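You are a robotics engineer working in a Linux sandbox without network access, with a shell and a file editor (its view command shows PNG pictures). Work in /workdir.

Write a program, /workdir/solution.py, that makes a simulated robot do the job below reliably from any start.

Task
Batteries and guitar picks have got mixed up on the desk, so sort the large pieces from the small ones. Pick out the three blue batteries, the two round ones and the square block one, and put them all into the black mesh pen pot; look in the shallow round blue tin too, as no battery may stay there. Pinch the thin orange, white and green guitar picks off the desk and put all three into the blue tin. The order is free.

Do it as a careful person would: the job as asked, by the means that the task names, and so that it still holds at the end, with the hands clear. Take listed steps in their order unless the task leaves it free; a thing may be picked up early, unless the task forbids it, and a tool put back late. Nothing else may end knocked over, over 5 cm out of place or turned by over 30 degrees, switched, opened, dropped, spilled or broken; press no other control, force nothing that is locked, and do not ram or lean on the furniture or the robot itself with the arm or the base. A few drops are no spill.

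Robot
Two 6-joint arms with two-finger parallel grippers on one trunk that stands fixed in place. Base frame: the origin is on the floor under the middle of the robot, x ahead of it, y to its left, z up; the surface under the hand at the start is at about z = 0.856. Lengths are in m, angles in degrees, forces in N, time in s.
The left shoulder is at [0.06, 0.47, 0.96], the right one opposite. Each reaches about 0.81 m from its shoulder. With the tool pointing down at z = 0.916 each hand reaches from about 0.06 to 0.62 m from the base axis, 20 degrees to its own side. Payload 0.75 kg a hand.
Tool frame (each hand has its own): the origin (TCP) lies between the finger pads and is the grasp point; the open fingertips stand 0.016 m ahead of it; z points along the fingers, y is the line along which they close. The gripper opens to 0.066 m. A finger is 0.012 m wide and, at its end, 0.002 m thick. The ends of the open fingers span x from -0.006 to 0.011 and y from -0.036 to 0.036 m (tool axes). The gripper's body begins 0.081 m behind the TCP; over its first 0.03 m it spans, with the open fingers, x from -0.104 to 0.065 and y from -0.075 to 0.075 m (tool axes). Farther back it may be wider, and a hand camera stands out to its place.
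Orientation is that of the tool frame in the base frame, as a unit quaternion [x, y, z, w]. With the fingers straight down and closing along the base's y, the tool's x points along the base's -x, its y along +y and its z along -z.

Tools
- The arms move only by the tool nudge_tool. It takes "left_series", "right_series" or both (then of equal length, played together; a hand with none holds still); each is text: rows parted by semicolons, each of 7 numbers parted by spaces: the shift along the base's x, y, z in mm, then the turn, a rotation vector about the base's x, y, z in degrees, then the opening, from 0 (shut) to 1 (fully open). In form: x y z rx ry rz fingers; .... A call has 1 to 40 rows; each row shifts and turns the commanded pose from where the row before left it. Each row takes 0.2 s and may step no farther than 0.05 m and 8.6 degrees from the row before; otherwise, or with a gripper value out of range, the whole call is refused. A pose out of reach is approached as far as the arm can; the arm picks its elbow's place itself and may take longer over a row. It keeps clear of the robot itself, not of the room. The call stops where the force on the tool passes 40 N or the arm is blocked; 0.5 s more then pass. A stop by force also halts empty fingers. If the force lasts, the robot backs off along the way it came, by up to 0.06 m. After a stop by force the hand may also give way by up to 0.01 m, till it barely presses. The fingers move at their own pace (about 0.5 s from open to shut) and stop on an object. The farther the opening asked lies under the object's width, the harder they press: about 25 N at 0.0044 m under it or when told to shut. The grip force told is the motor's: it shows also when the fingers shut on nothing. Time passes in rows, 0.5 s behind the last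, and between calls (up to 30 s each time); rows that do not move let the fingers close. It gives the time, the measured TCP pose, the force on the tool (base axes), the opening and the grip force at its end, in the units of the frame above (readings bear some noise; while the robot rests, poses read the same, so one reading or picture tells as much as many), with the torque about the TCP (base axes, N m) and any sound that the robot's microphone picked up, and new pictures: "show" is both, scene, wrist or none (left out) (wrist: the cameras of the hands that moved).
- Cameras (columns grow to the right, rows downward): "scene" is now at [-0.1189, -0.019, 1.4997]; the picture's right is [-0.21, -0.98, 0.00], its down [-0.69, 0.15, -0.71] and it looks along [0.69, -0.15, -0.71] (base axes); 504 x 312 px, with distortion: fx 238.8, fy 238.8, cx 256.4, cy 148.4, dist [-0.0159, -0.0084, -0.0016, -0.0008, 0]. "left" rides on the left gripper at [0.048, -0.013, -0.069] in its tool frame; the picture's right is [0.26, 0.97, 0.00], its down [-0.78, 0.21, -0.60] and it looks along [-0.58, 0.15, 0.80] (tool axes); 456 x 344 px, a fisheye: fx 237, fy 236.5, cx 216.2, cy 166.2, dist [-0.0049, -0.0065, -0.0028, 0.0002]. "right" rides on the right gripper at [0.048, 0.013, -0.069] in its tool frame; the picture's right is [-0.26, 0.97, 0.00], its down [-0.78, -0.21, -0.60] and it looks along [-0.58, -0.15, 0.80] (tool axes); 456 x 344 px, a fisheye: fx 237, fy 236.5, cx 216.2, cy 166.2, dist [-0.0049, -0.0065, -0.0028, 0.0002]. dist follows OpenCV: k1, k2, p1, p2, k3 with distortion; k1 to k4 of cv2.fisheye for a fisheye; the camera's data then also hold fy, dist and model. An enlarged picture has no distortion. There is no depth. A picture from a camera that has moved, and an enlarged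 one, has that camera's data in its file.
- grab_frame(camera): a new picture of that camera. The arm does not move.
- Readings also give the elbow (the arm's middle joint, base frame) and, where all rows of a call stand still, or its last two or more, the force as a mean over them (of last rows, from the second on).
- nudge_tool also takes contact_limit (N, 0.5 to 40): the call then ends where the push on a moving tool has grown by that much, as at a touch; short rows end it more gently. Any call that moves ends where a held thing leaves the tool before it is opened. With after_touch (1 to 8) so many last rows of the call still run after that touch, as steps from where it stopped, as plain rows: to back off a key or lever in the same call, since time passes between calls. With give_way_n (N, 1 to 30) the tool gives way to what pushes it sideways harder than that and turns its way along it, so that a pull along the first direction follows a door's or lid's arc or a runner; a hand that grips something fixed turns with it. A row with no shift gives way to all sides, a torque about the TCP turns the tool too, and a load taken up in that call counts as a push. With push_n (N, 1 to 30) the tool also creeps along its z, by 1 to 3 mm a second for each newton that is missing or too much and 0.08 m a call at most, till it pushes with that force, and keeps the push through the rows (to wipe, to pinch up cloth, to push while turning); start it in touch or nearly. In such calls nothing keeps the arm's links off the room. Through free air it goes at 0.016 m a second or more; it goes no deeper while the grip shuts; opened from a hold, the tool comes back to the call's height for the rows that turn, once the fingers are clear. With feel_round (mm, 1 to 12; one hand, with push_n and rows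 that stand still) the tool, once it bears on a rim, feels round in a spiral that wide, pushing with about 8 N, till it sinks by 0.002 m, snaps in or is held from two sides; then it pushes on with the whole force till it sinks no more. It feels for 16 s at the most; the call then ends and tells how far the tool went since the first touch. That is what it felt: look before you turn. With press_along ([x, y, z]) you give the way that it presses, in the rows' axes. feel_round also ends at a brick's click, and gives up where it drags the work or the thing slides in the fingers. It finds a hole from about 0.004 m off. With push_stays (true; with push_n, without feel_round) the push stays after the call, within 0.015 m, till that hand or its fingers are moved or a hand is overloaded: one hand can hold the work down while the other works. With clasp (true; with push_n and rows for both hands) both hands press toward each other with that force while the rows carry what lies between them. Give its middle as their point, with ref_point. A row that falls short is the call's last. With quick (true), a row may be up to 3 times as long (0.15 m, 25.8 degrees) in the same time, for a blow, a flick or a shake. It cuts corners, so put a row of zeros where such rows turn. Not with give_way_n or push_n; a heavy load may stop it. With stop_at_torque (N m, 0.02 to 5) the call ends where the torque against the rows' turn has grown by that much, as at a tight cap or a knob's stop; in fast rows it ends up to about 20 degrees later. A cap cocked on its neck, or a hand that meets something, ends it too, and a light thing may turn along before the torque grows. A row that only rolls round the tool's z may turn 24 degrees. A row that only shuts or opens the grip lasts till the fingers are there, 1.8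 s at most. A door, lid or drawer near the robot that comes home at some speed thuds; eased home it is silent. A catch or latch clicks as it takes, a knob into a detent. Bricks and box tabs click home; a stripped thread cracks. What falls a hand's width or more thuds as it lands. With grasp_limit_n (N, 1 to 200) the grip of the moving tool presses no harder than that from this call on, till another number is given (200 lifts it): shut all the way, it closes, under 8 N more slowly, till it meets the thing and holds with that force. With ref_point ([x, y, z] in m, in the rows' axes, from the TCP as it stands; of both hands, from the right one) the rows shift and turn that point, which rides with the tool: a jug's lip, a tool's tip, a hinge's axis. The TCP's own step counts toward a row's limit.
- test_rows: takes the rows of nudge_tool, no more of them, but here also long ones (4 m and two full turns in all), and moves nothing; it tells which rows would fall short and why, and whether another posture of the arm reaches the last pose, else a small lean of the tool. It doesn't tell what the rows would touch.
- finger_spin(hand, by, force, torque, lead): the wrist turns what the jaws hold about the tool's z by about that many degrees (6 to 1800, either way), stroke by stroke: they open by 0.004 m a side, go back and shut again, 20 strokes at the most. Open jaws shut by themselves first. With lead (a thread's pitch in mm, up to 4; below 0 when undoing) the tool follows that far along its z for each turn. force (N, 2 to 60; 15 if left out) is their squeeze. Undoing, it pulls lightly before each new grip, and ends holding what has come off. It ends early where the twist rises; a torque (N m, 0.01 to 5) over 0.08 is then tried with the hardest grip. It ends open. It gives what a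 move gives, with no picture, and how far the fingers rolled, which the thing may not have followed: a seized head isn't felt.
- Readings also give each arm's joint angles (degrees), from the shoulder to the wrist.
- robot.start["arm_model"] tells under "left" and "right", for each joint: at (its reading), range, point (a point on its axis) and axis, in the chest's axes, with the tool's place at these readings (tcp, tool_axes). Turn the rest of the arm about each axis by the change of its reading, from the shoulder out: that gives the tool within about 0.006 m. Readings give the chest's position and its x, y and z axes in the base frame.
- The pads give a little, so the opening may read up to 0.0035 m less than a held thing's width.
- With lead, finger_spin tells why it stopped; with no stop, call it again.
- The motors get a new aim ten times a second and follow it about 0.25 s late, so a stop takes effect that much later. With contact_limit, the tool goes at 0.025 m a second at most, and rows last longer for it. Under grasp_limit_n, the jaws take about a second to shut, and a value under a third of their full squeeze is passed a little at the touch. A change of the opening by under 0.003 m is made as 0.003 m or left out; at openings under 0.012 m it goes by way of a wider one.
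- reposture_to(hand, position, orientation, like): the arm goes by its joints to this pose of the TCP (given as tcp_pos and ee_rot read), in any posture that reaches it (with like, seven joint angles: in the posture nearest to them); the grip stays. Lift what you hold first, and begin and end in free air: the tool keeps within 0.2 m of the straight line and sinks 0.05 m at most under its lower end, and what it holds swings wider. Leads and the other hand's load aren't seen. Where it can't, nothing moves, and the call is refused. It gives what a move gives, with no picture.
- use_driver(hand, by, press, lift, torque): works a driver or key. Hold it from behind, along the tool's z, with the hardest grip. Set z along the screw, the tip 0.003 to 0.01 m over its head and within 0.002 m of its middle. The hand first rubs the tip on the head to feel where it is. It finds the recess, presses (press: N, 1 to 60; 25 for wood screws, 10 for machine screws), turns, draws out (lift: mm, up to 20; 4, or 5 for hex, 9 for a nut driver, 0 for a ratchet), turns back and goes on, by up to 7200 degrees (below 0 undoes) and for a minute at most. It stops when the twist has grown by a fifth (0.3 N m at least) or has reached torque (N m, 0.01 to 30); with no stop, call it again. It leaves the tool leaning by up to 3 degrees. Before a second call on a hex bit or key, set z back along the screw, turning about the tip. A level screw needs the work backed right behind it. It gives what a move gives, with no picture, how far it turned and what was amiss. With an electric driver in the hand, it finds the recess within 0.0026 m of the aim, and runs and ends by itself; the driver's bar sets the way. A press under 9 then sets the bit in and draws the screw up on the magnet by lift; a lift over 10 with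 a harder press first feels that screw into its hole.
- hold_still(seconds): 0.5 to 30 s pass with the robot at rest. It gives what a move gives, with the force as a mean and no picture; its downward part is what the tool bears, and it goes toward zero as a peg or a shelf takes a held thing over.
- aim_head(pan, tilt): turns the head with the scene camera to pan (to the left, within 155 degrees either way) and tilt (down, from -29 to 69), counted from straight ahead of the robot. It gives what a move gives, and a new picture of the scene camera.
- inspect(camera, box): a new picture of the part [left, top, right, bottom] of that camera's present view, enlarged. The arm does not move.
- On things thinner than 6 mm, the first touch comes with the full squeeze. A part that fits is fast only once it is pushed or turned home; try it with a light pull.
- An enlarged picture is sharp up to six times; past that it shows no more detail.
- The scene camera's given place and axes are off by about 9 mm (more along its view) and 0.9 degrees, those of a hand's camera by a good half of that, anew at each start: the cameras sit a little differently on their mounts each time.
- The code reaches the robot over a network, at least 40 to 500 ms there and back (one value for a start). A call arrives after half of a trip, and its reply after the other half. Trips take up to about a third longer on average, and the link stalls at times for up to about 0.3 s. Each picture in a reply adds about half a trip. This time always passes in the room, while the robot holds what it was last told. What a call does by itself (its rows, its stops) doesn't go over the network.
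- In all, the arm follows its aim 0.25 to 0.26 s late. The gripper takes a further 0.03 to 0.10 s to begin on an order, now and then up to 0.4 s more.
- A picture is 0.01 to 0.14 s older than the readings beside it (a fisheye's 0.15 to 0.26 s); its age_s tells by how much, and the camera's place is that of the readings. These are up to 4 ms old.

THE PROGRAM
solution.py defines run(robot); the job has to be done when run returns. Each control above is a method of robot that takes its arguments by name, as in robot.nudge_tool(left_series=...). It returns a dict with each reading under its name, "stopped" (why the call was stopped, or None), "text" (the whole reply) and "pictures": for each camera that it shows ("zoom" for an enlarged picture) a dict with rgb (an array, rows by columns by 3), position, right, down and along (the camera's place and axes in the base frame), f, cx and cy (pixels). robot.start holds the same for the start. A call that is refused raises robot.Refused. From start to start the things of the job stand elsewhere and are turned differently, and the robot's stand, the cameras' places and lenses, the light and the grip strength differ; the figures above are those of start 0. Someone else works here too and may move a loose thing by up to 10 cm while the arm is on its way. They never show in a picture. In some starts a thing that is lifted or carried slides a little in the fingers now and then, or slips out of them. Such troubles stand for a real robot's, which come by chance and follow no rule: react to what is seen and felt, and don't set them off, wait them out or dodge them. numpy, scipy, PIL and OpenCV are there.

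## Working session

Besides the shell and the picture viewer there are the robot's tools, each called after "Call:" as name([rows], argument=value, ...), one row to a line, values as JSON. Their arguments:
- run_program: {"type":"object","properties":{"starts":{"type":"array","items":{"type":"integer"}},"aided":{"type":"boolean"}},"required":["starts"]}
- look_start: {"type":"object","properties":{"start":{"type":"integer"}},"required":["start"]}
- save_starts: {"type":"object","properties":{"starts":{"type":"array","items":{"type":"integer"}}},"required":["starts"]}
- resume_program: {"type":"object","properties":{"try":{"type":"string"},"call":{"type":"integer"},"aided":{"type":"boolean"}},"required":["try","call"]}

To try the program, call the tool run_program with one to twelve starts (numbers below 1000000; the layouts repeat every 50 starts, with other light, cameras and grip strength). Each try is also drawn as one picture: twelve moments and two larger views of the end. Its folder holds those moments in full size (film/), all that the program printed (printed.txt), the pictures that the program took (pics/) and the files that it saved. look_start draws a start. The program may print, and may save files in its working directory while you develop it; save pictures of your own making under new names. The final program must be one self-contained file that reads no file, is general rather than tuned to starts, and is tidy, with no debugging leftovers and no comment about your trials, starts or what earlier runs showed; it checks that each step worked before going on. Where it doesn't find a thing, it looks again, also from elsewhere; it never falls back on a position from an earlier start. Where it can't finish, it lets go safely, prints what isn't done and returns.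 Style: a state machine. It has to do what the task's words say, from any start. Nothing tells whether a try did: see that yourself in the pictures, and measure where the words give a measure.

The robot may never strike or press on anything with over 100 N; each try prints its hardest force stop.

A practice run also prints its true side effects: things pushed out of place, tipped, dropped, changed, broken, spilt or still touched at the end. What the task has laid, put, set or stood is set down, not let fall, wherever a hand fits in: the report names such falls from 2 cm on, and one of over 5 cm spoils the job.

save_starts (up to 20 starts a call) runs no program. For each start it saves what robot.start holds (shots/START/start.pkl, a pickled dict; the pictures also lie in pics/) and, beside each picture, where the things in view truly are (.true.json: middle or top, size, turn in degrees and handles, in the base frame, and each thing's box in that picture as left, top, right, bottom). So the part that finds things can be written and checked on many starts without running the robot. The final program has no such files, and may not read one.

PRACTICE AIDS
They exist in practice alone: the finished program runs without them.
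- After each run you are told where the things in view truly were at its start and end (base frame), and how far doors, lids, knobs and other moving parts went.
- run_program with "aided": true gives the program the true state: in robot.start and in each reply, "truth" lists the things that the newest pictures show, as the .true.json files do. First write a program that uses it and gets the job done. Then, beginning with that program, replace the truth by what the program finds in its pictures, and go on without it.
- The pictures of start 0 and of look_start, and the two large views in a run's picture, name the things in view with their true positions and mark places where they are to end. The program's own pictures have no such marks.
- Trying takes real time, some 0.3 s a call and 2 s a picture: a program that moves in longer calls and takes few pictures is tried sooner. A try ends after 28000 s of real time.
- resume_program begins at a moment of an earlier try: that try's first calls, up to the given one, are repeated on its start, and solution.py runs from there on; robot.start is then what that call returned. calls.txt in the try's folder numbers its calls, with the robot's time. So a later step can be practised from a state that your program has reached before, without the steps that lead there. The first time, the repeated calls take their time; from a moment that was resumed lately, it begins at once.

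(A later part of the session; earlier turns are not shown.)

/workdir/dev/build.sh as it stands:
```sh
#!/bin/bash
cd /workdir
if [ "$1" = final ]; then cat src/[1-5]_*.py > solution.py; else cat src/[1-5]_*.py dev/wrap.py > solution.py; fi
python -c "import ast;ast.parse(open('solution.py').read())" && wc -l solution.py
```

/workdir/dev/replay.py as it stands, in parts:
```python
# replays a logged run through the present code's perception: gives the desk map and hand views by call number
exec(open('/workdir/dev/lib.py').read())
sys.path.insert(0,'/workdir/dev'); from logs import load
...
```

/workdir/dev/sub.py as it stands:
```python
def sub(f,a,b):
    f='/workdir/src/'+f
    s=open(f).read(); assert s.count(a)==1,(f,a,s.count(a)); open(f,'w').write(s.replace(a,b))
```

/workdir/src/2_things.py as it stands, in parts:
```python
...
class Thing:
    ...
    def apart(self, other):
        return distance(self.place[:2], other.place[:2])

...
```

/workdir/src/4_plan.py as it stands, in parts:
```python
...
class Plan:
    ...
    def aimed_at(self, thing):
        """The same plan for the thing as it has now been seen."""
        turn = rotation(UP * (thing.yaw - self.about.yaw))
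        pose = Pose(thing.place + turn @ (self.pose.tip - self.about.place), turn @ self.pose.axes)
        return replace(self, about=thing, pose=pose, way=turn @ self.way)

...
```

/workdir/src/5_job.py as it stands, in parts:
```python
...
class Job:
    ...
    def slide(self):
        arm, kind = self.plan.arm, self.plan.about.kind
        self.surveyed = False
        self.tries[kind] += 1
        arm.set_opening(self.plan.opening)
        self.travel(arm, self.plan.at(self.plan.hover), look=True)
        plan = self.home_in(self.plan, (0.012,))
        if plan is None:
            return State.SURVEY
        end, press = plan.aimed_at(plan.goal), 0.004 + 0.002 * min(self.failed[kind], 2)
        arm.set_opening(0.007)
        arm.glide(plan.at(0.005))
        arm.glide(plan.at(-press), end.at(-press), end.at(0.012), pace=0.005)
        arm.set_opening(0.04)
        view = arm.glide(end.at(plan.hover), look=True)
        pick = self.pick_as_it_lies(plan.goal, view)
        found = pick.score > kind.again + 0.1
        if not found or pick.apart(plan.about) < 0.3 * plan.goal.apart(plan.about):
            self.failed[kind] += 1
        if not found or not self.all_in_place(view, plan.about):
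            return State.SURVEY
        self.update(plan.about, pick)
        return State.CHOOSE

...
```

```bash
cd /workdir && cat > dev/tr.sh <<'E'
#!/bin/bash
# trace lines of a run between two call numbers
awk -v a=$2 -v b=$3 '{n=substr($1,2)+0} n>=a && n<=b' /workdir/runs/$1/trace.txt | grep -v "${4:-fix [0-9]\|swing}" | cut -c1-${5:-190}
E
chmod +x dev/tr.sh; dev/tr.sh 023_start3 73 87; echo; dev/tr.sh 023_start1 156 169; echo; dev/tr.sh 023_start1 56 70;  dev/tr.sh 023_start1 123 130
```

```text
[73]   l travel tip [526.1  16.6 142. ] err [-0.9 -0.6 -2.7] rot [0.1 0.5 0.1] F [ 20.3 -19.3   3.6] w 24.5
[73]     seen pen p0(528.5,15.8,0;0.64) -> pen p0(527.5,16.5,0;0.71)
[73] == CHOOSE t=168
[73]     orang0(313.2,125.5,69;0.99) left c1.4 lean20 roll0 st422 z3 op30 goal orang0(300.5,250.3,149;0.99) over -19.9
[73] == APPROACH t=168
[74]   l travel tip [314.6 156.8 157.1] err [ 0.1  2.5 20.4] rot [-1.4  1.6 -0.4] F [ 11.  -11.6   1.8] w 30.5
[74]     seen orang0(313.2,125.5,69;0.99) -> orang0(313.8,125.0,69;0.94)
[74]     seen tin0(412.0,11.3,0;0.95) -> unseen
[74]     orang0(313.8,125.0,69;0.94) left c1.4 lean20 roll0 st421 z3 op30 goal orang0(300.5,250.3,149;0.94) over -20.4
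[74] == SLIDE t=173
[75]   l travel tip [309.1 118.5  38.5] err [-3.6  0.6  0.4] rot [-0.4 -0.2 -0.4] F [ 2.1 -0.7  5.7] w 30.5
[76]   l glide tip [311.7 118.8  14.6] err [-1.   0.9 -0.4] rot [ 0.1  0.  -0.2] F [ 1.6 -2.2  6. ] w 30.5
[76]     seen orang0(313.8,125.0,69;0.94) -> orang0(313.5,125.2,67;0.97)
[77]   l glide tip [311.7 119.2   7.9] err [-0.6  0.9 -0.2] rot [ 0.3 -0.1  0.2] F [-5.1  3.4  3. ] w 7.0
[78]   l glide tip [307.9 246.5  18.7] err [ 0.7 -1.5  3.6] rot [ 1.4 -0.5 -0.1] F [-0.9 -0.3 -9.7] w 7.0
[79]   l glide tip [308.  247.5  40.7] err [ 0.7 -0.5  2.6] rot [ 0.2 -0.9  1. ] F [ 0.8 -1.1 -9. ] w 40.0
[79]     lies orang0(300.5,250.3,149;0.94) -> orang0(293.2,265.5,149;-0.00) over -0.1
[79] == SURVEY t=190
[80]   l travel tip [354.  468.4 244.8] err [ 4.  -1.6  0.8] rot [-0.6 -0.2  0. ] F [ 2.2 -1.8 -7.1] w 40.0
[86]   edge 281.8 0.77
[86]     ['pen p0(528.3,14.3,0;0.80)', 'tin0(410.1,13.7,0;0.95)', 'white0(365.0,-107.8,159;1.00)', 'orang0(306.0,219.0,120;0.99)', 'green0(465.2,-237.8,141;0.98)'] missing []
[86] == CHOOSE t=195
[86]     orang0(306.0,219.0,120;0.99) left c0.8 lean20 roll0 st341 z3 op30 goal orang0(301.8,150.3,175;0.99) over -16.4
[86] == APPROACH t=195
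[87]   l travel tip [288.8 248.3 134.7] err [-5.5  3.  -2. ] rot [-0.1  1.4 -0.2] F [10.2 -6.4  2.6] w 30.0
[87]     seen orang0(306.0,219.0,120;0.99) -> orang0(305.8,219.2,119;0.91)
[87]     orang0(305.8,219.2,119;0.91) left c0.8 lean20 roll0 st341 z3 op30 goal orang0(301.8,150.3,174;0.91) over -16.2
[87] == SLIDE t=204

[156]   l travel tip [500.8  52.1 127.1] err [  2.    5.1 -10.4] rot [0.3 0.6 0.4] F [-15.2  15.6  -4.9] w 30.4
[156]     seen orang0(534.3,10.7,180;0.92) -> orang0(534.3,11.0,180;0.88)
[156]     seen pen p0(543.2,-67.3,0;0.59) -> unseen
[156]     seen tin0(433.9,-67.3,0;0.95) -> unseen
[156]     orang0(534.3,11.0,180;0.88) left c2.5 lean30 roll0 st555 z4 op30 goal orang0(404.8,22.8,179;0.88) over -211.1
[156] == SLIDE t=367
[157]   l travel tip [534.4   7.5  37.4] err [-5.3 -0.2 -1.5] rot [-0.2  0.2 -0.9] F [-17.4  17.9  -0.6] w 30.4
[158]   l glide tip [539.    5.3  16.3] err [-0.7 -2.4  0.4] rot [2.2 0.5 0.2] F [ 4.8 -5.9  5.8] w 30.4
[158]     seen orang0(534.3,11.0,180;0.88) -> orang0(534.0,11.5,180;0.92)
[159]   l glide tip [540.4   7.7   2. ] err [ 0.9 -0.5 -6.9] rot [0.4 0.7 0.8] F [ 19.6 -19.2  -1.5] w 6.7
[160]   l glide tip [410.   20.7  20.4] err [-0.1  1.3  4.4] rot [ 0.1 -0.6 -0.2] F [-1.2  2.2 -9.7] w 6.7
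[161]   l glide tip [412.6  19.6  41.6] err [2.4 0.2 2.6] rot [-1.7 -0.5 -1. ] F [-2.1  1.7 -9.1] w 39.7
[161]     lies orang0(404.8,22.8,179;0.88) -> orang1(413.8,29.6,112;0.05) over -98.2
[161] == SURVEY t=382
[162]   l travel tip [354.8 469.2 258.5] err [ 4.8 -0.8 14.5] rot [-0.4 -1.6  0.1] F [ 3.9 -1.5 -4.5] w 39.7
[168]   edge 305.5 -0.52
[168]     ['pen p0(543.2,-67.3,0;0.59)', 'tin0(432.9,-66.8,0;0.91)', 'orang0(500.8,15.5,183;0.94)'] missing []
[168] == CHOOSE t=388
[168]     orang0(500.8,15.5,183;0.94) left c2.0 lean30 roll0 st531 z4 op30 goal orang0(370.8,11.2,179;0.94) over -177.6
[168] == APPROACH t=388
[169]   l travel tip [476.5  64.8 123.6] err [ -5.    1.6 -13.9] rot [0.3 1.4 0.5] F [-14.8  11.3  -2.6] w 29.6
[169]     seen orang0(500.8,15.5,183;0.94) -> orang0(501.0,15.5,183;0.87)
[169]     seen pen p0(543.2,-67.3,0;0.59) -> unseen
[169]     seen tin0(432.9,-66.8,0;0.91) -> unseen
[169]     orang0(501.0,15.5,183;0.87) left c2.0 lean30 roll0 st534 z4 op30 goal orang0(371.1,11.2,179;0.87) over -177.8
[169] == SLIDE t=396

[56]   l travel tip [470.2 128.3 122.2] err [ -4.   -1.9 -14.5] rot [ 0.3  1.2 -0.5] F [-16.   12.1  -4.8] w 31.0
[56]     seen block0(478.8,105.3,103;0.89) -> block0(478.8,105.3,103;0.89)
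[56]     seen pen p0(545.9,-71.3,0;0.57) -> pen p0(546.5,-66.1,0;0.72)
[56]     seen tin0(432.9,-66.8,0;0.91) -> unseen
[56]     block0(478.8,105.3,103;0.89) left c0.0 lean20 roll0 st506 z28 op31 goal None over -160.4
[56] == GRASP t=104
[57]   l travel tip [478.8 106.1  89.1] err [0.1 0.9 1.1] rot [ 0.1 -0.4 -0.2] F [ 4.8 -2.8  7. ] w 31.0
[58]   l glide tip [476.8 103.   68.4] err [-1.9 -2.2  0.4] rot [ 0.2 -0.1 -0.3] F [ 4.8 -3.2  6. ] w 31.0
[58]     seen block0(478.8,105.3,103;0.89) -> block0(478.3,105.0,102;0.77)
[59]   l glide tip [478.3 103.4  48.6] err [ 0.  -1.6  0.6] rot [0.  0.1 0.1] F [ 4.2 -2.7  6.3] w 31.0
[59]     seen block0(478.3,105.0,102;0.77) -> block0(478.8,104.3,104;0.68)
[60]   l glide tip [477.7 104.2  35.6] err [-1.1 -0.1 -0.4] rot [-0.2  0.  -0.4] F [0.7 0.  4.2] w 31.0
[60]     seen block0(478.8,104.3,104;0.68) -> None
[61]   l glide tip [477.9 105.3  61. ] err [-0.9  1.  -7. ] rot [ 0.3  0.4 -0.1] F [-2.6 -0.1 -9.2] w 31.0
[61] == SURVEY t=114
[62]   l travel tip [355.2 469.1 259.8] err [ 5.2 -0.9 15.8] rot [ 1.3 -0.6 -0.4] F [13.9  0.1  8.7] w 31.0
[68]   edge 305.5 -0.52
[68]     ['pen p0(542.7,-67.5,0;0.59)', 'tin0(432.9,-66.9,0;0.90)', 'block0(478.5,105.5,101;0.97)', 'white0(405.0,-269.8,166;1.00)', 'green0(514.2,-139.2,330;0.96)', 'orang0(534.3,10.7,180;0
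[68] == CHOOSE t=119
[68]     block0(478.5,105.5,101;0.97) left c5.3 lean20 roll0 st507 z28 op31 goal None over -160.6
[68] == APPROACH t=119
[69]   l travel tip [473.7 132.4 126.9] err [-0.2  2.3 -9.8] rot [0.2 1.2 0.9] F [-14.4   8.6  -3.8] w 31.0
[69]     seen block0(478.8,105.0,102;0.89) -> block0(478.8,105.0,102;0.89)
[69]     seen pen p0(542.7,-67.5,0;0.59) -> pen p0(546.0,-65.2,0;0.72)
[69]     seen tin0(432.9,-66.9,0;0.90) -> unseen
[69]     block0(478.8,105.0,102;0.89) left c0.0 lean20 roll0 st507 z28 op31 goal None over -160.6
[69] == GRASP t=126
[70]   l travel tip [478.6 106.7  88.5] err [-0.2  1.7  0.5] rot [-0.2 -0.3 -0.1] F [ 3.7 -2.   6.9] w 31.0
[123]   r glide tip [ 335.6 -129.8   36. ] err [ 2.3 -1.6 -2.1] rot [ 1.  -1.7 -0.6] F [ 0.2 -1.  -9.9] w 40.0
[123]     lies green0(326.4,-130.2,195;0.93) -> green0(332.4,-138.1,203;0.96) over -12.1
[123]     seen pen p0(541.4,-54.7,0;0.42) -> None
[123] == SURVEY t=280
[124]   r travel tip [ 352.5 -468.1  251.7] err [2.5 1.9 7.7] rot [ 0.9 -0.1 -0.2] F [ 3.8  1.2 -7.3] w 40.0
[130]   edge 305.5 -0.52
[130]     ['pen p0(543.2,-67.3,0;0.59)', 'tin0(432.9,-66.8,0;0.90)', 'green0(332.5,-138.3,204;0.99)', 'orang0(534.3,10.7,180;0.92)'] missing []
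[130] == CHOOSE t=285
[130]     green0(332.5,-138.3,204;0.99) right c0.0 lean20 roll0 st404 z3 op30 goal green0(307.8,-138.0,180;0.99) over -12.2
[130] == APPROACH t=285
```

```bash
cd /workdir && python - <<'E'
import sys; sys.path.insert(0,'/workdir/dev')
from sub import sub
f='5_job.py'
sub(f,'''        end, press = plan.aimed_at(plan.goal), 0.004 + 0.002 * min(self.failed[kind], 2)
''','''        end, stroke = plan.aimed_at(plan.goal), plan.goal.apart(plan.about)
        press = np.interp(stroke, (0.03, 0.08), (0.004, 0.0065)) + 0.0015 * min(self.failed[kind], 2)
''')
sub(f,"0.3 * plan.goal.apart(plan.about):","0.3 * stroke:")
E
dev/build.sh
```

```text
1724 solution.py
```

Call:
run_program(starts=[2,4,5,6,10,11], aided=true)

```text
start 2: the program ran to its end; ended at 496 s after 186 calls; force stops 0; side effects: none; picture: runs/025_start2/film.png
truly, at the start (base frame, m): aa battery middle [0.43, 0.0, 0.867], turned -90.0 degrees; pen pot middle [0.545, 0.0, 0.905], turned -90.0 degrees; aa battery middle [0.421, -0.296, 0.863], turned 91.0 degrees; block battery middle [0.504, 0.184, 0.88], turned -82.0 degrees; guitar pick middle [0.419, 0.186, 0.857], turned -4.0 degrees; pick tin middle [0.43, 0.0, 0.867], turned -90.0 degrees; guitar pick middle [0.339, -0.05, 0.857], turned -147.0 degrees; guitar pick middle [0.475, -0.085, 0.857], turned -32.0 degrees; desk down button middle [0.296, -0.135, 0.819], slid to -0.0 (shut 0.0, open 0.002); desk up button middle [0.296, -0.118, 0.819], slid to -0.0 (shut 0.0, open 0.002); desk 2 button middle [0.296, -0.101, 0.819], slid to -0.0 (shut 0.0, open 0.002); left click button middle [0.621, 0.097, 0.876], slid to -0.0 (shut 0.0, open 0.001); right click button middle [0.626, 0.061,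 0.876], slid to -0.0 (shut 0.0, open 0.001); number pad comma key middle [0.594, 0.274, 0.873], slid to -0.0 (shut 0.0, open 0.003)
truly, at the end (base frame, m): aa battery middle [0.529, -0.004, 0.867], turned -75.0 degrees; pen pot middle [0.546, 0.001, 0.905], turned -90.0 degrees; aa battery middle [0.563, -0.007, 0.867], turned 64.0 degrees; block battery middle [0.549, 0.008, 0.876], turned -28.0 degrees; guitar pick middle [0.425, -0.007, 0.861], turned -161.0 degrees; pick tin middle [0.43, 0.0, 0.867], turned -90.0 degrees; guitar pick middle [0.437, 0.006, 0.861], turned -22.0 degrees; guitar pick middle [0.42, 0.0, 0.862], turned -29.0 degrees; right Ctrl key middle [0.591, 0.419, 0.873], slid to -0.0 (shut 0.0, open 0.003); Space key middle [0.587, 0.56, 0.873], slid to -0.0 (shut 0.0, open 0.003); right Shift key middle [0.609, 0.434, 0.873], slid to -0.0 (shut 0.0, open 0.003); Alt key middle [0.585, 0.63, 0.873], slid to -0.0 (shut 0.0, open 0.003); Enter key middle [0.628, 0.429, 0.873], slid to -0.0 (shut 0.0, open 0.003); number pad 0 key middle [0.593, 0.321, 0.873], slid to -0.0 (shut 0.0, open 0.003); computer keyboard middle [0.633, 0.478, 0.863], turned -89.0 degrees; number pad 1 key middle [0.612, 0.331, 0.873], slid to -0.0 (shut 0.0, open 0.003)
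truly, parts that move: desk down button slides from 0 (shut) to 2 (open) mm: -0 at the start, -0 to -0 on the way, -0 at the end; desk up button slides from 0 (shut) to 2 (open) mm: -0 at the start, -0 to -0 on the way, -0 at the end; desk 2 button slides from 0 (shut) to 2 (open) mm: -0 at the start, -0 to -0 on the way, -0 at the end; left click button slides from 0 (shut) to 1 (open) mm: -0 at the start, -0 to -0 on the way, -0 at the end; right click button slides from 0 (shut) to 1 (open) mm: -0 at the start, -0 to -0 on the way, -0 at the end; number pad comma key slides from 0 (shut) to 3 (open) mm: -0 at the start, -0 to -0 on the way, -0 at the end; right Ctrl key slides from 0 (shut) to 3 (open) mm: -0 at the start, -0 to -0 on the way, -0 at the end; Space key slides from 0 (shut) to 3 (open) mm: -0 at the start, -0 to -0 on the way, -0 at the end
[186] The batteries are in the pen pot and the picks are in the tin.
pr SU + + + as s P as s P as SU as s P ch SU ch fi t=495 cpu=33

start 4: the program ran to its end; ended at 568 s after 208 calls; force stops 0; side effects: none; picture: runs/025_start4/film.png
truly, at the start (base frame, m): aa battery middle [0.43, -0.05, 0.867], turned -90.0 degrees; pen pot middle [0.495, 0.071, 0.905], turned -79.0 degrees; aa battery middle [0.443, -0.276, 0.863], turned -47.0 degrees; block battery middle [0.591, 0.119, 0.88], turned 74.0 degrees; guitar pick middle [0.457, 0.18, 0.857], turned 112.0 degrees; pick tin middle [0.43, -0.05, 0.867], turned -90.0 degrees; guitar pick middle [0.347, -0.232, 0.857], turned -12.0 degrees; guitar pick middle [0.532, -0.125, 0.857], turned 160.0 degrees; patch cable plug middle [0.613, -0.12, 0.862], turned 180.0 degrees; patch cable plug middle [0.613, -0.075, 0.862],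 turned -180.0 degrees; left click button middle [0.621, 0.047, 0.876], slid to -0.0 (shut 0.0, open 0.001); number pad comma key middle [0.594, 0.224, 0.873], slid to -0.0 (shut 0.0, open 0.003); right click button middle [0.626, 0.011, 0.876], slid to -0.0 (shut 0.0, open 0.001); number pad dot key middle [0.594, 0.243, 0.873], slid to -0.0 (shut 0.0, open 0.003); number pad Ent key middle [0.613, 0.224, 0.873], slid to -0.0 (shut 0.0, open 0.003)
truly, at the end (base frame, m): aa battery middle [0.514, 0.078, 0.867], turned -70.0 degrees; pen pot middle [0.496, 0.071, 0.905], turned -80.0 degrees; aa battery middle [0.48, 0.083, 0.87], turned 55.0 degrees; block battery middle [0.503, 0.063, 0.882], turned -162.0 degrees; guitar pick middle [0.432, -0.06, 0.862], turned -134.0 degrees; pick tin middle [0.436, -0.049, 0.867], turned -90.0 degrees; guitar pick middle [0.434, -0.046, 0.861], turned -18.0 degrees; guitar pick middle [0.447, -0.052, 0.862], turned -15.0 degrees; right Alt key middle [0.589, 0.44, 0.873], slid to -0.0 (shut 0.0, open 0.003); Space key middle [0.587, 0.51, 0.873], slid to -0.0 (shut 0.0, open 0.003); Sys key middle [0.589, 0.416, 0.873], slid to -0.0 (shut 0.0, open 0.003); Menu key middle [0.59, 0.393, 0.873], slid to -0.0 (shut 0.0, open 0.003); talk button middle [0.417, 0.741, 0.894], slid to -0.0 (shut 0.0, open 0.002); right Ctrl key middle [0.591, 0.369, 0.873], slid to -0.0 (shut 0.0, open 0.003); Alt key middle [0.585, 0.581, 0.873], slid to -0.0 (shut 0.0, open 0.003); slash key middle [0.608, 0.419, 0.873], slid to -0.0 (shut 0.0, open 0.003)
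truly, parts that move: left click button slides from 0 (shut) to 1 (open) mm: -0 at the start, -0 to -0 on the way, -0 at the end; number pad comma key slides from 0 (shut) to 3 (open) mm: -0 at the start, -0 to -0 on the way, -0 at the end; right click button slides from 0 (shut) to 1 (open) mm: -0 at the start, -0 to -0 on the way, -0 at the end; number pad dot key slides from 0 (shut) to 3 (open) mm: -0 at the start, -0 to -0 on the way, -0 at the end; number pad Ent key slides from 0 (shut) to 3 (open) mm: -0 at the start, -0 to -0 on the way, -0 at the end; Space key slides from 0 (shut) to 3 (open) mm: -0 at the start, -0 to -0 on the way, -0 at the end; right Alt key slides from 0 (shut) to 3 (open) mm: -0 at the start, -0 to -0 on the way, -0 at the end; Sys key slides from 0 (shut) to 3 (open) mm: -0 at the start, -0 to -0 on the way, -0 at the end
[208] The batteries are in the pen pot and the picks are in the tin.
pr SU + + ch ap as SU + as s P as s s SU P as SU as s P ch SU ch fi t=567 cpu=40

start 5: the program ran to its end; ended at 496 s after 179 calls; force stops 0; side effects: none; picture: runs/025_start5/film.png
truly, at the start (base frame, m): aa battery middle [0.43, 0.05, 0.867], turned -90.0 degrees; pen pot middle [0.545, 0.05, 0.905], turned -90.0 degrees; aa battery middle [0.348, -0.079, 0.863], turned -136.0 degrees; block battery middle [0.523, 0.272, 0.88], turned -103.0 degrees; guitar pick middle [0.337, 0.129, 0.857], turned 160.0 degrees; pick tin middle [0.43, 0.05, 0.867], turned -90.0 degrees; guitar pick middle [0.323, -0.162, 0.857], turned 61.0 degrees; guitar pick middle [0.406, -0.097, 0.857], turned -2.0 degrees; left click button middle [0.621, 0.147, 0.876], slid to -0.0 (shut 0.0, open 0.001); patch cable plug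 middle [0.613, -0.02, 0.862], turned 180.0 degrees; right click button middle [0.626, 0.111, 0.876], slid to -0.0 (shut 0.0, open 0.001)
truly, at the end (base frame, m): aa battery middle [0.541, 0.054, 0.867], turned -57.0 degrees; pen pot middle [0.547, 0.05, 0.905], turned -90.0 degrees; aa battery middle [0.534, 0.048, 0.878], turned -129.0 degrees; block battery middle [0.563, 0.056, 0.889], turned -100.0 degrees; guitar pick middle [0.421, 0.062, 0.862], turned -153.0 degrees; pick tin middle [0.43, 0.05, 0.867], turned -90.0 degrees; guitar pick middle [0.432, 0.048, 0.861], turned -151.0 degrees; guitar pick middle [0.438, 0.054, 0.863], turned -10.0 degrees; right Shift key middle [0.609, 0.484, 0.873], slid to -0.0 (shut 0.0, open 0.003); number pad 0 key middle [0.593, 0.371, 0.873], slid to -0.0 (shut 0.0, open 0.003); Space key middle [0.587, 0.61, 0.873], slid to -0.0 (shut 0.0, open 0.003); Enter key middle [0.628, 0.479, 0.873], slid to -0.0 (shut 0.0, open 0.003); computer keyboard middle [0.633, 0.528, 0.863], turned -88.0 degrees; number pad plus key middle [0.651, 0.325, 0.873], slid to -0.0 (shut 0.0, open 0.003); number pad minus key middle [0.67, 0.326, 0.873], slid to -0.0 (shut 0.0, open 0.003); Shift key middle [0.603, 0.719, 0.873], slid to -0.0 (shut 0.0, open 0.003)
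truly, parts that move: left click button slides from 0 (shut) to 1 (open) mm: -0 at the start, -0 to -0 on the way, -0 at the end; right click button slides from 0 (shut) to 1 (open) mm: -0 at the start, -0 to -0 on the way, -0 at the end; right Shift key slides from 0 (shut) to 3 (open) mm: -0 at the start, -0 to -0 on the way, -0 at the end; Space key slides from 0 (shut) to 3 (open) mm: -0 at the start, -0 to -0 on the way, -0 at the end; Enter key slides from 0 (shut) to 3 (open) mm: -0 at the start, -0 to -0 on the way, -0 at the end; Alt key slides from 0 (shut) to 3 (open) mm: -0 at the start, -0 to -0 on the way, -0 at the end; upper equaliser cut knob turns from -135 (shut) to 135 (open) degrees: -68 at the start, -68 to -68 on the way, -68 at the end; upper equaliser high knob turns from -135 (shut) to 135 (open) degrees: 0 at the start, 0 to 0 on the way, 0 at the end
[179] The batteries are in the pen pot and the picks are in the tin.
pr SU + + + as as s P as s s P as s P ch SU ch fi t=496 cpu=31

start 6: the program ran to its end; ended at 503 s after 180 calls; force stops 0; side effects: none; picture: runs/025_start6/film.png
truly, at the start (base frame, m): aa battery middle [0.43, 0.05, 0.867], turned -90.0 degrees; pen pot middle [0.545, 0.05, 0.905], turned -90.0 degrees; aa battery middle [0.504, -0.158, 0.863], turned -162.0 degrees; block battery middle [0.45, 0.117, 0.88], turned -158.0 degrees; guitar pick middle [0.323, 0.143, 0.857], turned -80.0 degrees; pick tin middle [0.43, 0.05, 0.867], turned -90.0 degrees; guitar pick middle [0.435, -0.084, 0.857], turned 114.0 degrees; guitar pick middle [0.582, -0.137, 0.857], turned 12.0 degrees
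truly, at the end (base frame, m): aa battery middle [0.54, 0.037, 0.867], turned -41.0 degrees; pen pot middle [0.545, 0.05, 0.905], turned -90.0 degrees; aa battery middle [0.563, 0.044, 0.875], turned -112.0 degrees; block battery middle [0.551, 0.071, 0.884], turned 146.0 degrees; guitar pick middle [0.428, 0.043, 0.861], turned -142.0 degrees; pick tin middle [0.43, 0.05, 0.867], turned -90.0 degrees; guitar pick middle [0.433, 0.057, 0.861], turned -23.0 degrees; guitar pick middle [0.419, 0.047, 0.862], turned -10.0 degrees; right Shift key middle [0.609, 0.484, 0.873], slid to -0.0 (shut 0.0, open 0.003); number pad 0 key middle [0.593, 0.371, 0.873], slid to -0.0 (shut 0.0, open 0.003); Space key middle [0.587, 0.61, 0.873], slid to -0.0 (shut 0.0, open 0.003); Enter key middle [0.628, 0.479, 0.873], slid to -0.0 (shut 0.0, open 0.003); computer keyboard middle [0.633, 0.528, 0.863], turned -89.0 degrees; number pad Ent key middle [0.613, 0.324, 0.873], slid to -0.0 (shut 0.0, open 0.003); Back key middle [0.666, 0.478, 0.873], slid to -0.0 (shut 0.0, open 0.003); number pad equals key middle [0.632, 0.325, 0.873], slid to -0.0 (shut 0.0, open 0.003)
truly, parts that move: right Ctrl key slides from 0 (shut) to 3 (open) mm: -0 at the start, -0 to -0 on the way, -0 at the end; right Shift key slides from 0 (shut) to 3 (open) mm: -0 at the start, -0 to -0 on the way, -0 at the end; number pad 0 key slides from 0 (shut) to 3 (open) mm: -0 at the start, -0 to -0 on the way, -0 at the end; Space key slides from 0 (shut) to 3 (open) mm: -0 at the start, -0 to -0 on the way, -0 at the end; Enter key slides from 0 (shut) to 3 (open) mm: -0 at the start, -0 to -0 on the way, -0 at the end; backslash key slides from 0 (shut) to 3 (open) mm: -0 at the start, -0 to -0 on the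 way, -0 at the end; Back key slides from 0 (shut) to 3 (open) mm: -0 at the start, -0 to -0 on the way, -0 at the end; Menu key slides from 0 (shut) to 3 (open) mm: -0 at the start, -0 to -0 on the way, -0 at the end
[180] The batteries are in the pen pot and the picks are in the tin.
pr SU + + + as P as s s s P as s s P ch SU ch fi t=502 cpu=32

start 10: the program ran to its end; ended at 571 s after 191 calls; force stops 0; side effects: none; picture: runs/025_start10/film.png
truly, at the start (base frame, m): aa battery middle [0.43, 0.05, 0.867], turned -90.0 degrees; pen pot middle [0.545, 0.05, 0.905], turned -90.0 degrees; aa battery middle [0.551, -0.168, 0.863], turned -104.0 degrees; block battery middle [0.523, 0.191, 0.88], turned -31.0 degrees; guitar pick middle [0.402, 0.238, 0.857], turned -163.0 degrees; pick tin middle [0.43, 0.05, 0.867], turned -90.0 degrees; guitar pick middle [0.381, -0.055, 0.857], turned -115.0 degrees; guitar pick middle [0.576, -0.11, 0.857], turned -107.0 degrees; left click button middle [0.621, 0.147, 0.876], slid to -0.0 (shut 0.0, open 0.001); right click button middle [0.626, 0.111, 0.876], slid to -0.0 (shut 0.0, open 0.001); number pad comma key middle [0.594, 0.324, 0.873], slid to -0.0 (shut 0.0, open 0.003); number pad dot key middle [0.594, 0.343, 0.873], slid to -0.0 (shut 0.0, open 0.003); number pad 0 key middle [0.593, 0.371, 0.873], slid to -0.0 (shut 0.0, open 0.003); trackball middle [0.648, 0.132, 0.872], turned -82.0 degrees; patch cable plug middle [0.613, 0.025, 0.862], turned 180.0 degrees; patch cable plug middle [0.613, -0.02, 0.862], turned 180.0 degrees
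truly, at the end (base frame, m): aa battery middle [0.57, 0.031, 0.885], turned -135.0 degrees; pen pot middle [0.547, 0.048, 0.905], turned -91.0 degrees; aa battery middle [0.541, 0.065, 0.867], turned -170.0 degrees; block battery middle [0.539, 0.039, 0.876], turned -105.0 degrees; guitar pick middle [0.42, 0.043, 0.861], turned -156.0 degrees; pick tin middle [0.43, 0.05, 0.867], turned -90.0 degrees; guitar pick middle [0.433, 0.058, 0.861], turned -21.0 degrees; guitar pick middle [0.444, 0.057, 0.862], turned -17.0 degrees; Left key middle [0.591, 0.442, 0.873], slid to -0.0 (shut 0.0, open 0.003); Down key middle [0.592, 0.423, 0.873], slid to -0.0 (shut 0.0, open 0.003); Right key middle [0.592, 0.405, 0.873], slid to -0.0 (shut 0.0, open 0.003); number pad 0 key middle [0.593, 0.371, 0.873], slid to -0.0 (shut 0.0, open 0.003); right Shift key middle [0.609, 0.484, 0.873], slid to -0.0 (shut 0.0, open 0.003); Up key middle [0.611, 0.424, 0.873], slid to -0.0 (shut 0.0, open 0.003); number pad dot key middle [0.594, 0.343, 0.873], slid to -0.0 (shut 0.0, open 0.003); number pad 1 key middle [0.612, 0.381, 0.873], slid to -0.0 (shut 0.0, open 0.003)
truly, parts that move: left click button slides from 0 (shut) to 1 (open) mm: -0 at the start, -0 to -0 on the way, -0 at the end; right click button slides from 0 (shut) to 1 (open) mm: -0 at the start, -0 to -0 on the way, -0 at the end; number pad comma key slides from 0 (shut) to 3 (open) mm: -0 at the start, -0 to -0 on the way, -0 at the end; number pad dot key slides from 0 (shut) to 3 (open) mm: -0 at the start, -0 to -0 on the way, -0 at the end; number pad 0 key slides from 0 (shut) to 3 (open) mm: -0 at the start, -0 to -0 on the way, -0 at the end; Right key slides from 0 (shut) to 3 (open) mm: -0 at the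 start, -0 to -0 on the way, -0 at the end; right Shift key slides from 0 (shut) to 3 (open) mm: -0 at the start, -0 to -0 on the way, -0 at the end; Up key slides from 0 (shut) to 3 (open) mm: -0 at the start, -0 to -0 on the way, -0 at the end
[191] Not done: 1 round battery not seen to go into the pen pot.
pr SU + + + as as P as s P as s SU ch SEARCH as P ch SU ch SEARCH ch fi t=570 cpu=35

start 11: the program ran to its end; ended at 678 s after 224 calls; force stops 0; side effects: none; picture: runs/025_start11/film.png
truly, at the start (base frame, m): aa battery middle [0.43, 0.0, 0.867], turned -90.0 degrees; pen pot middle [0.545, 0.0, 0.905], turned -90.0 degrees; aa battery middle [0.586, -0.266, 0.863], turned 106.0 degrees; block battery middle [0.551, 0.17, 0.88], turned -75.0 degrees; guitar pick middle [0.399, 0.138, 0.857], turned 169.0 degrees; pick tin middle [0.43, 0.0, 0.867], turned -90.0 degrees; guitar pick middle [0.462, -0.116, 0.857], turned 108.0 degrees; guitar pick middle [0.622, -0.118, 0.857], turned 85.0 degrees; left click button middle [0.621, 0.097, 0.876], slid to -0.0 (shut 0.0, open 0.001); right click button middle [0.626, 0.061, 0.876], slid to -0.0 (shut 0.0, open 0.001); patch cable plug middle [0.613, -0.07, 0.862], turned 180.0 degrees
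truly, at the end (base frame, m): aa battery middle [0.563, -0.023, 0.867], turned -42.0 degrees; pen pot middle [0.576, -0.009, 0.905], turned -84.0 degrees; aa battery middle [0.593, -0.021, 0.875], turned 53.0 degrees; block battery middle [0.566, -0.003, 0.873], turned -85.0 degrees; guitar pick middle [0.432, -0.002, 0.861], turned -170.0 degrees; pick tin middle [0.432, 0.001, 0.867], turned -90.0 degrees; guitar pick middle [0.441, 0.015, 0.861], turned -169.0 degrees; guitar pick middle [0.42, 0.0, 0.862], turned -19.0 degrees; Sys key middle [0.589, 0.466, 0.873], slid to -0.0 (shut 0.0, open 0.003); right Alt key middle [0.589, 0.489, 0.873], slid to -0.0 (shut 0.0, open 0.003); Menu key middle [0.59, 0.442, 0.873], slid to -0.0 (shut 0.0, open 0.003); right Ctrl key middle [0.591, 0.419, 0.873], slid to -0.0 (shut 0.0, open 0.003); Space key middle [0.587, 0.56, 0.873], slid to -0.0 (shut 0.0, open 0.003); Down key middle [0.592, 0.373, 0.873], slid to -0.0 (shut 0.0, open 0.003); right Shift key middle [0.609, 0.434, 0.873], slid to -0.0 (shut 0.0, open 0.003); Enter key middle [0.628, 0.429, 0.873], slid to -0.0 (shut 0.0, open 0.003)
truly, parts that move: left click button slides from 0 (shut) to 1 (open) mm: -0 at the start, -0 to -0 on the way, -0 at the end; right click button slides from 0 (shut) to 1 (open) mm: -0 at the start, -0 to -0 on the way, -0 at the end; Sys key slides from 0 (shut) to 3 (open) mm: -0 at the start, -0 to -0 on the way, -0 at the end; right Alt key slides from 0 (shut) to 3 (open) mm: -0 at the start, -0 to -0 on the way, -0 at the end; Menu key slides from 0 (shut) to 3 (open) mm: -0 at the start, -0 to -0 on the way, -0 at the end; right Ctrl key slides from 0 (shut) to 3 (open) mm: -0 at the start, -0 to -0 on the way, -0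 at the end; Space key slides from 0 (shut) to 3 (open) mm: -0 at the start, -0 to -0 on the way, -0 at the end; Down key slides from 0 (shut) to 3 (open) mm: -0 at the start, -0 to -0 on the way, -0 at the end
[224] Not done: 2 round battery not seen to go into the pen pot.
pr SU + + + as s P as s as ch pi SU ch SEARCH ch ap gr SU ch SEARCH ch SEARCH ch SEARCH ch SEARCH ch SEARCH ch SEARCH ch SEARCH ch SEARCH P as s s s P ch SU ch fi t=676 cpu=42
```

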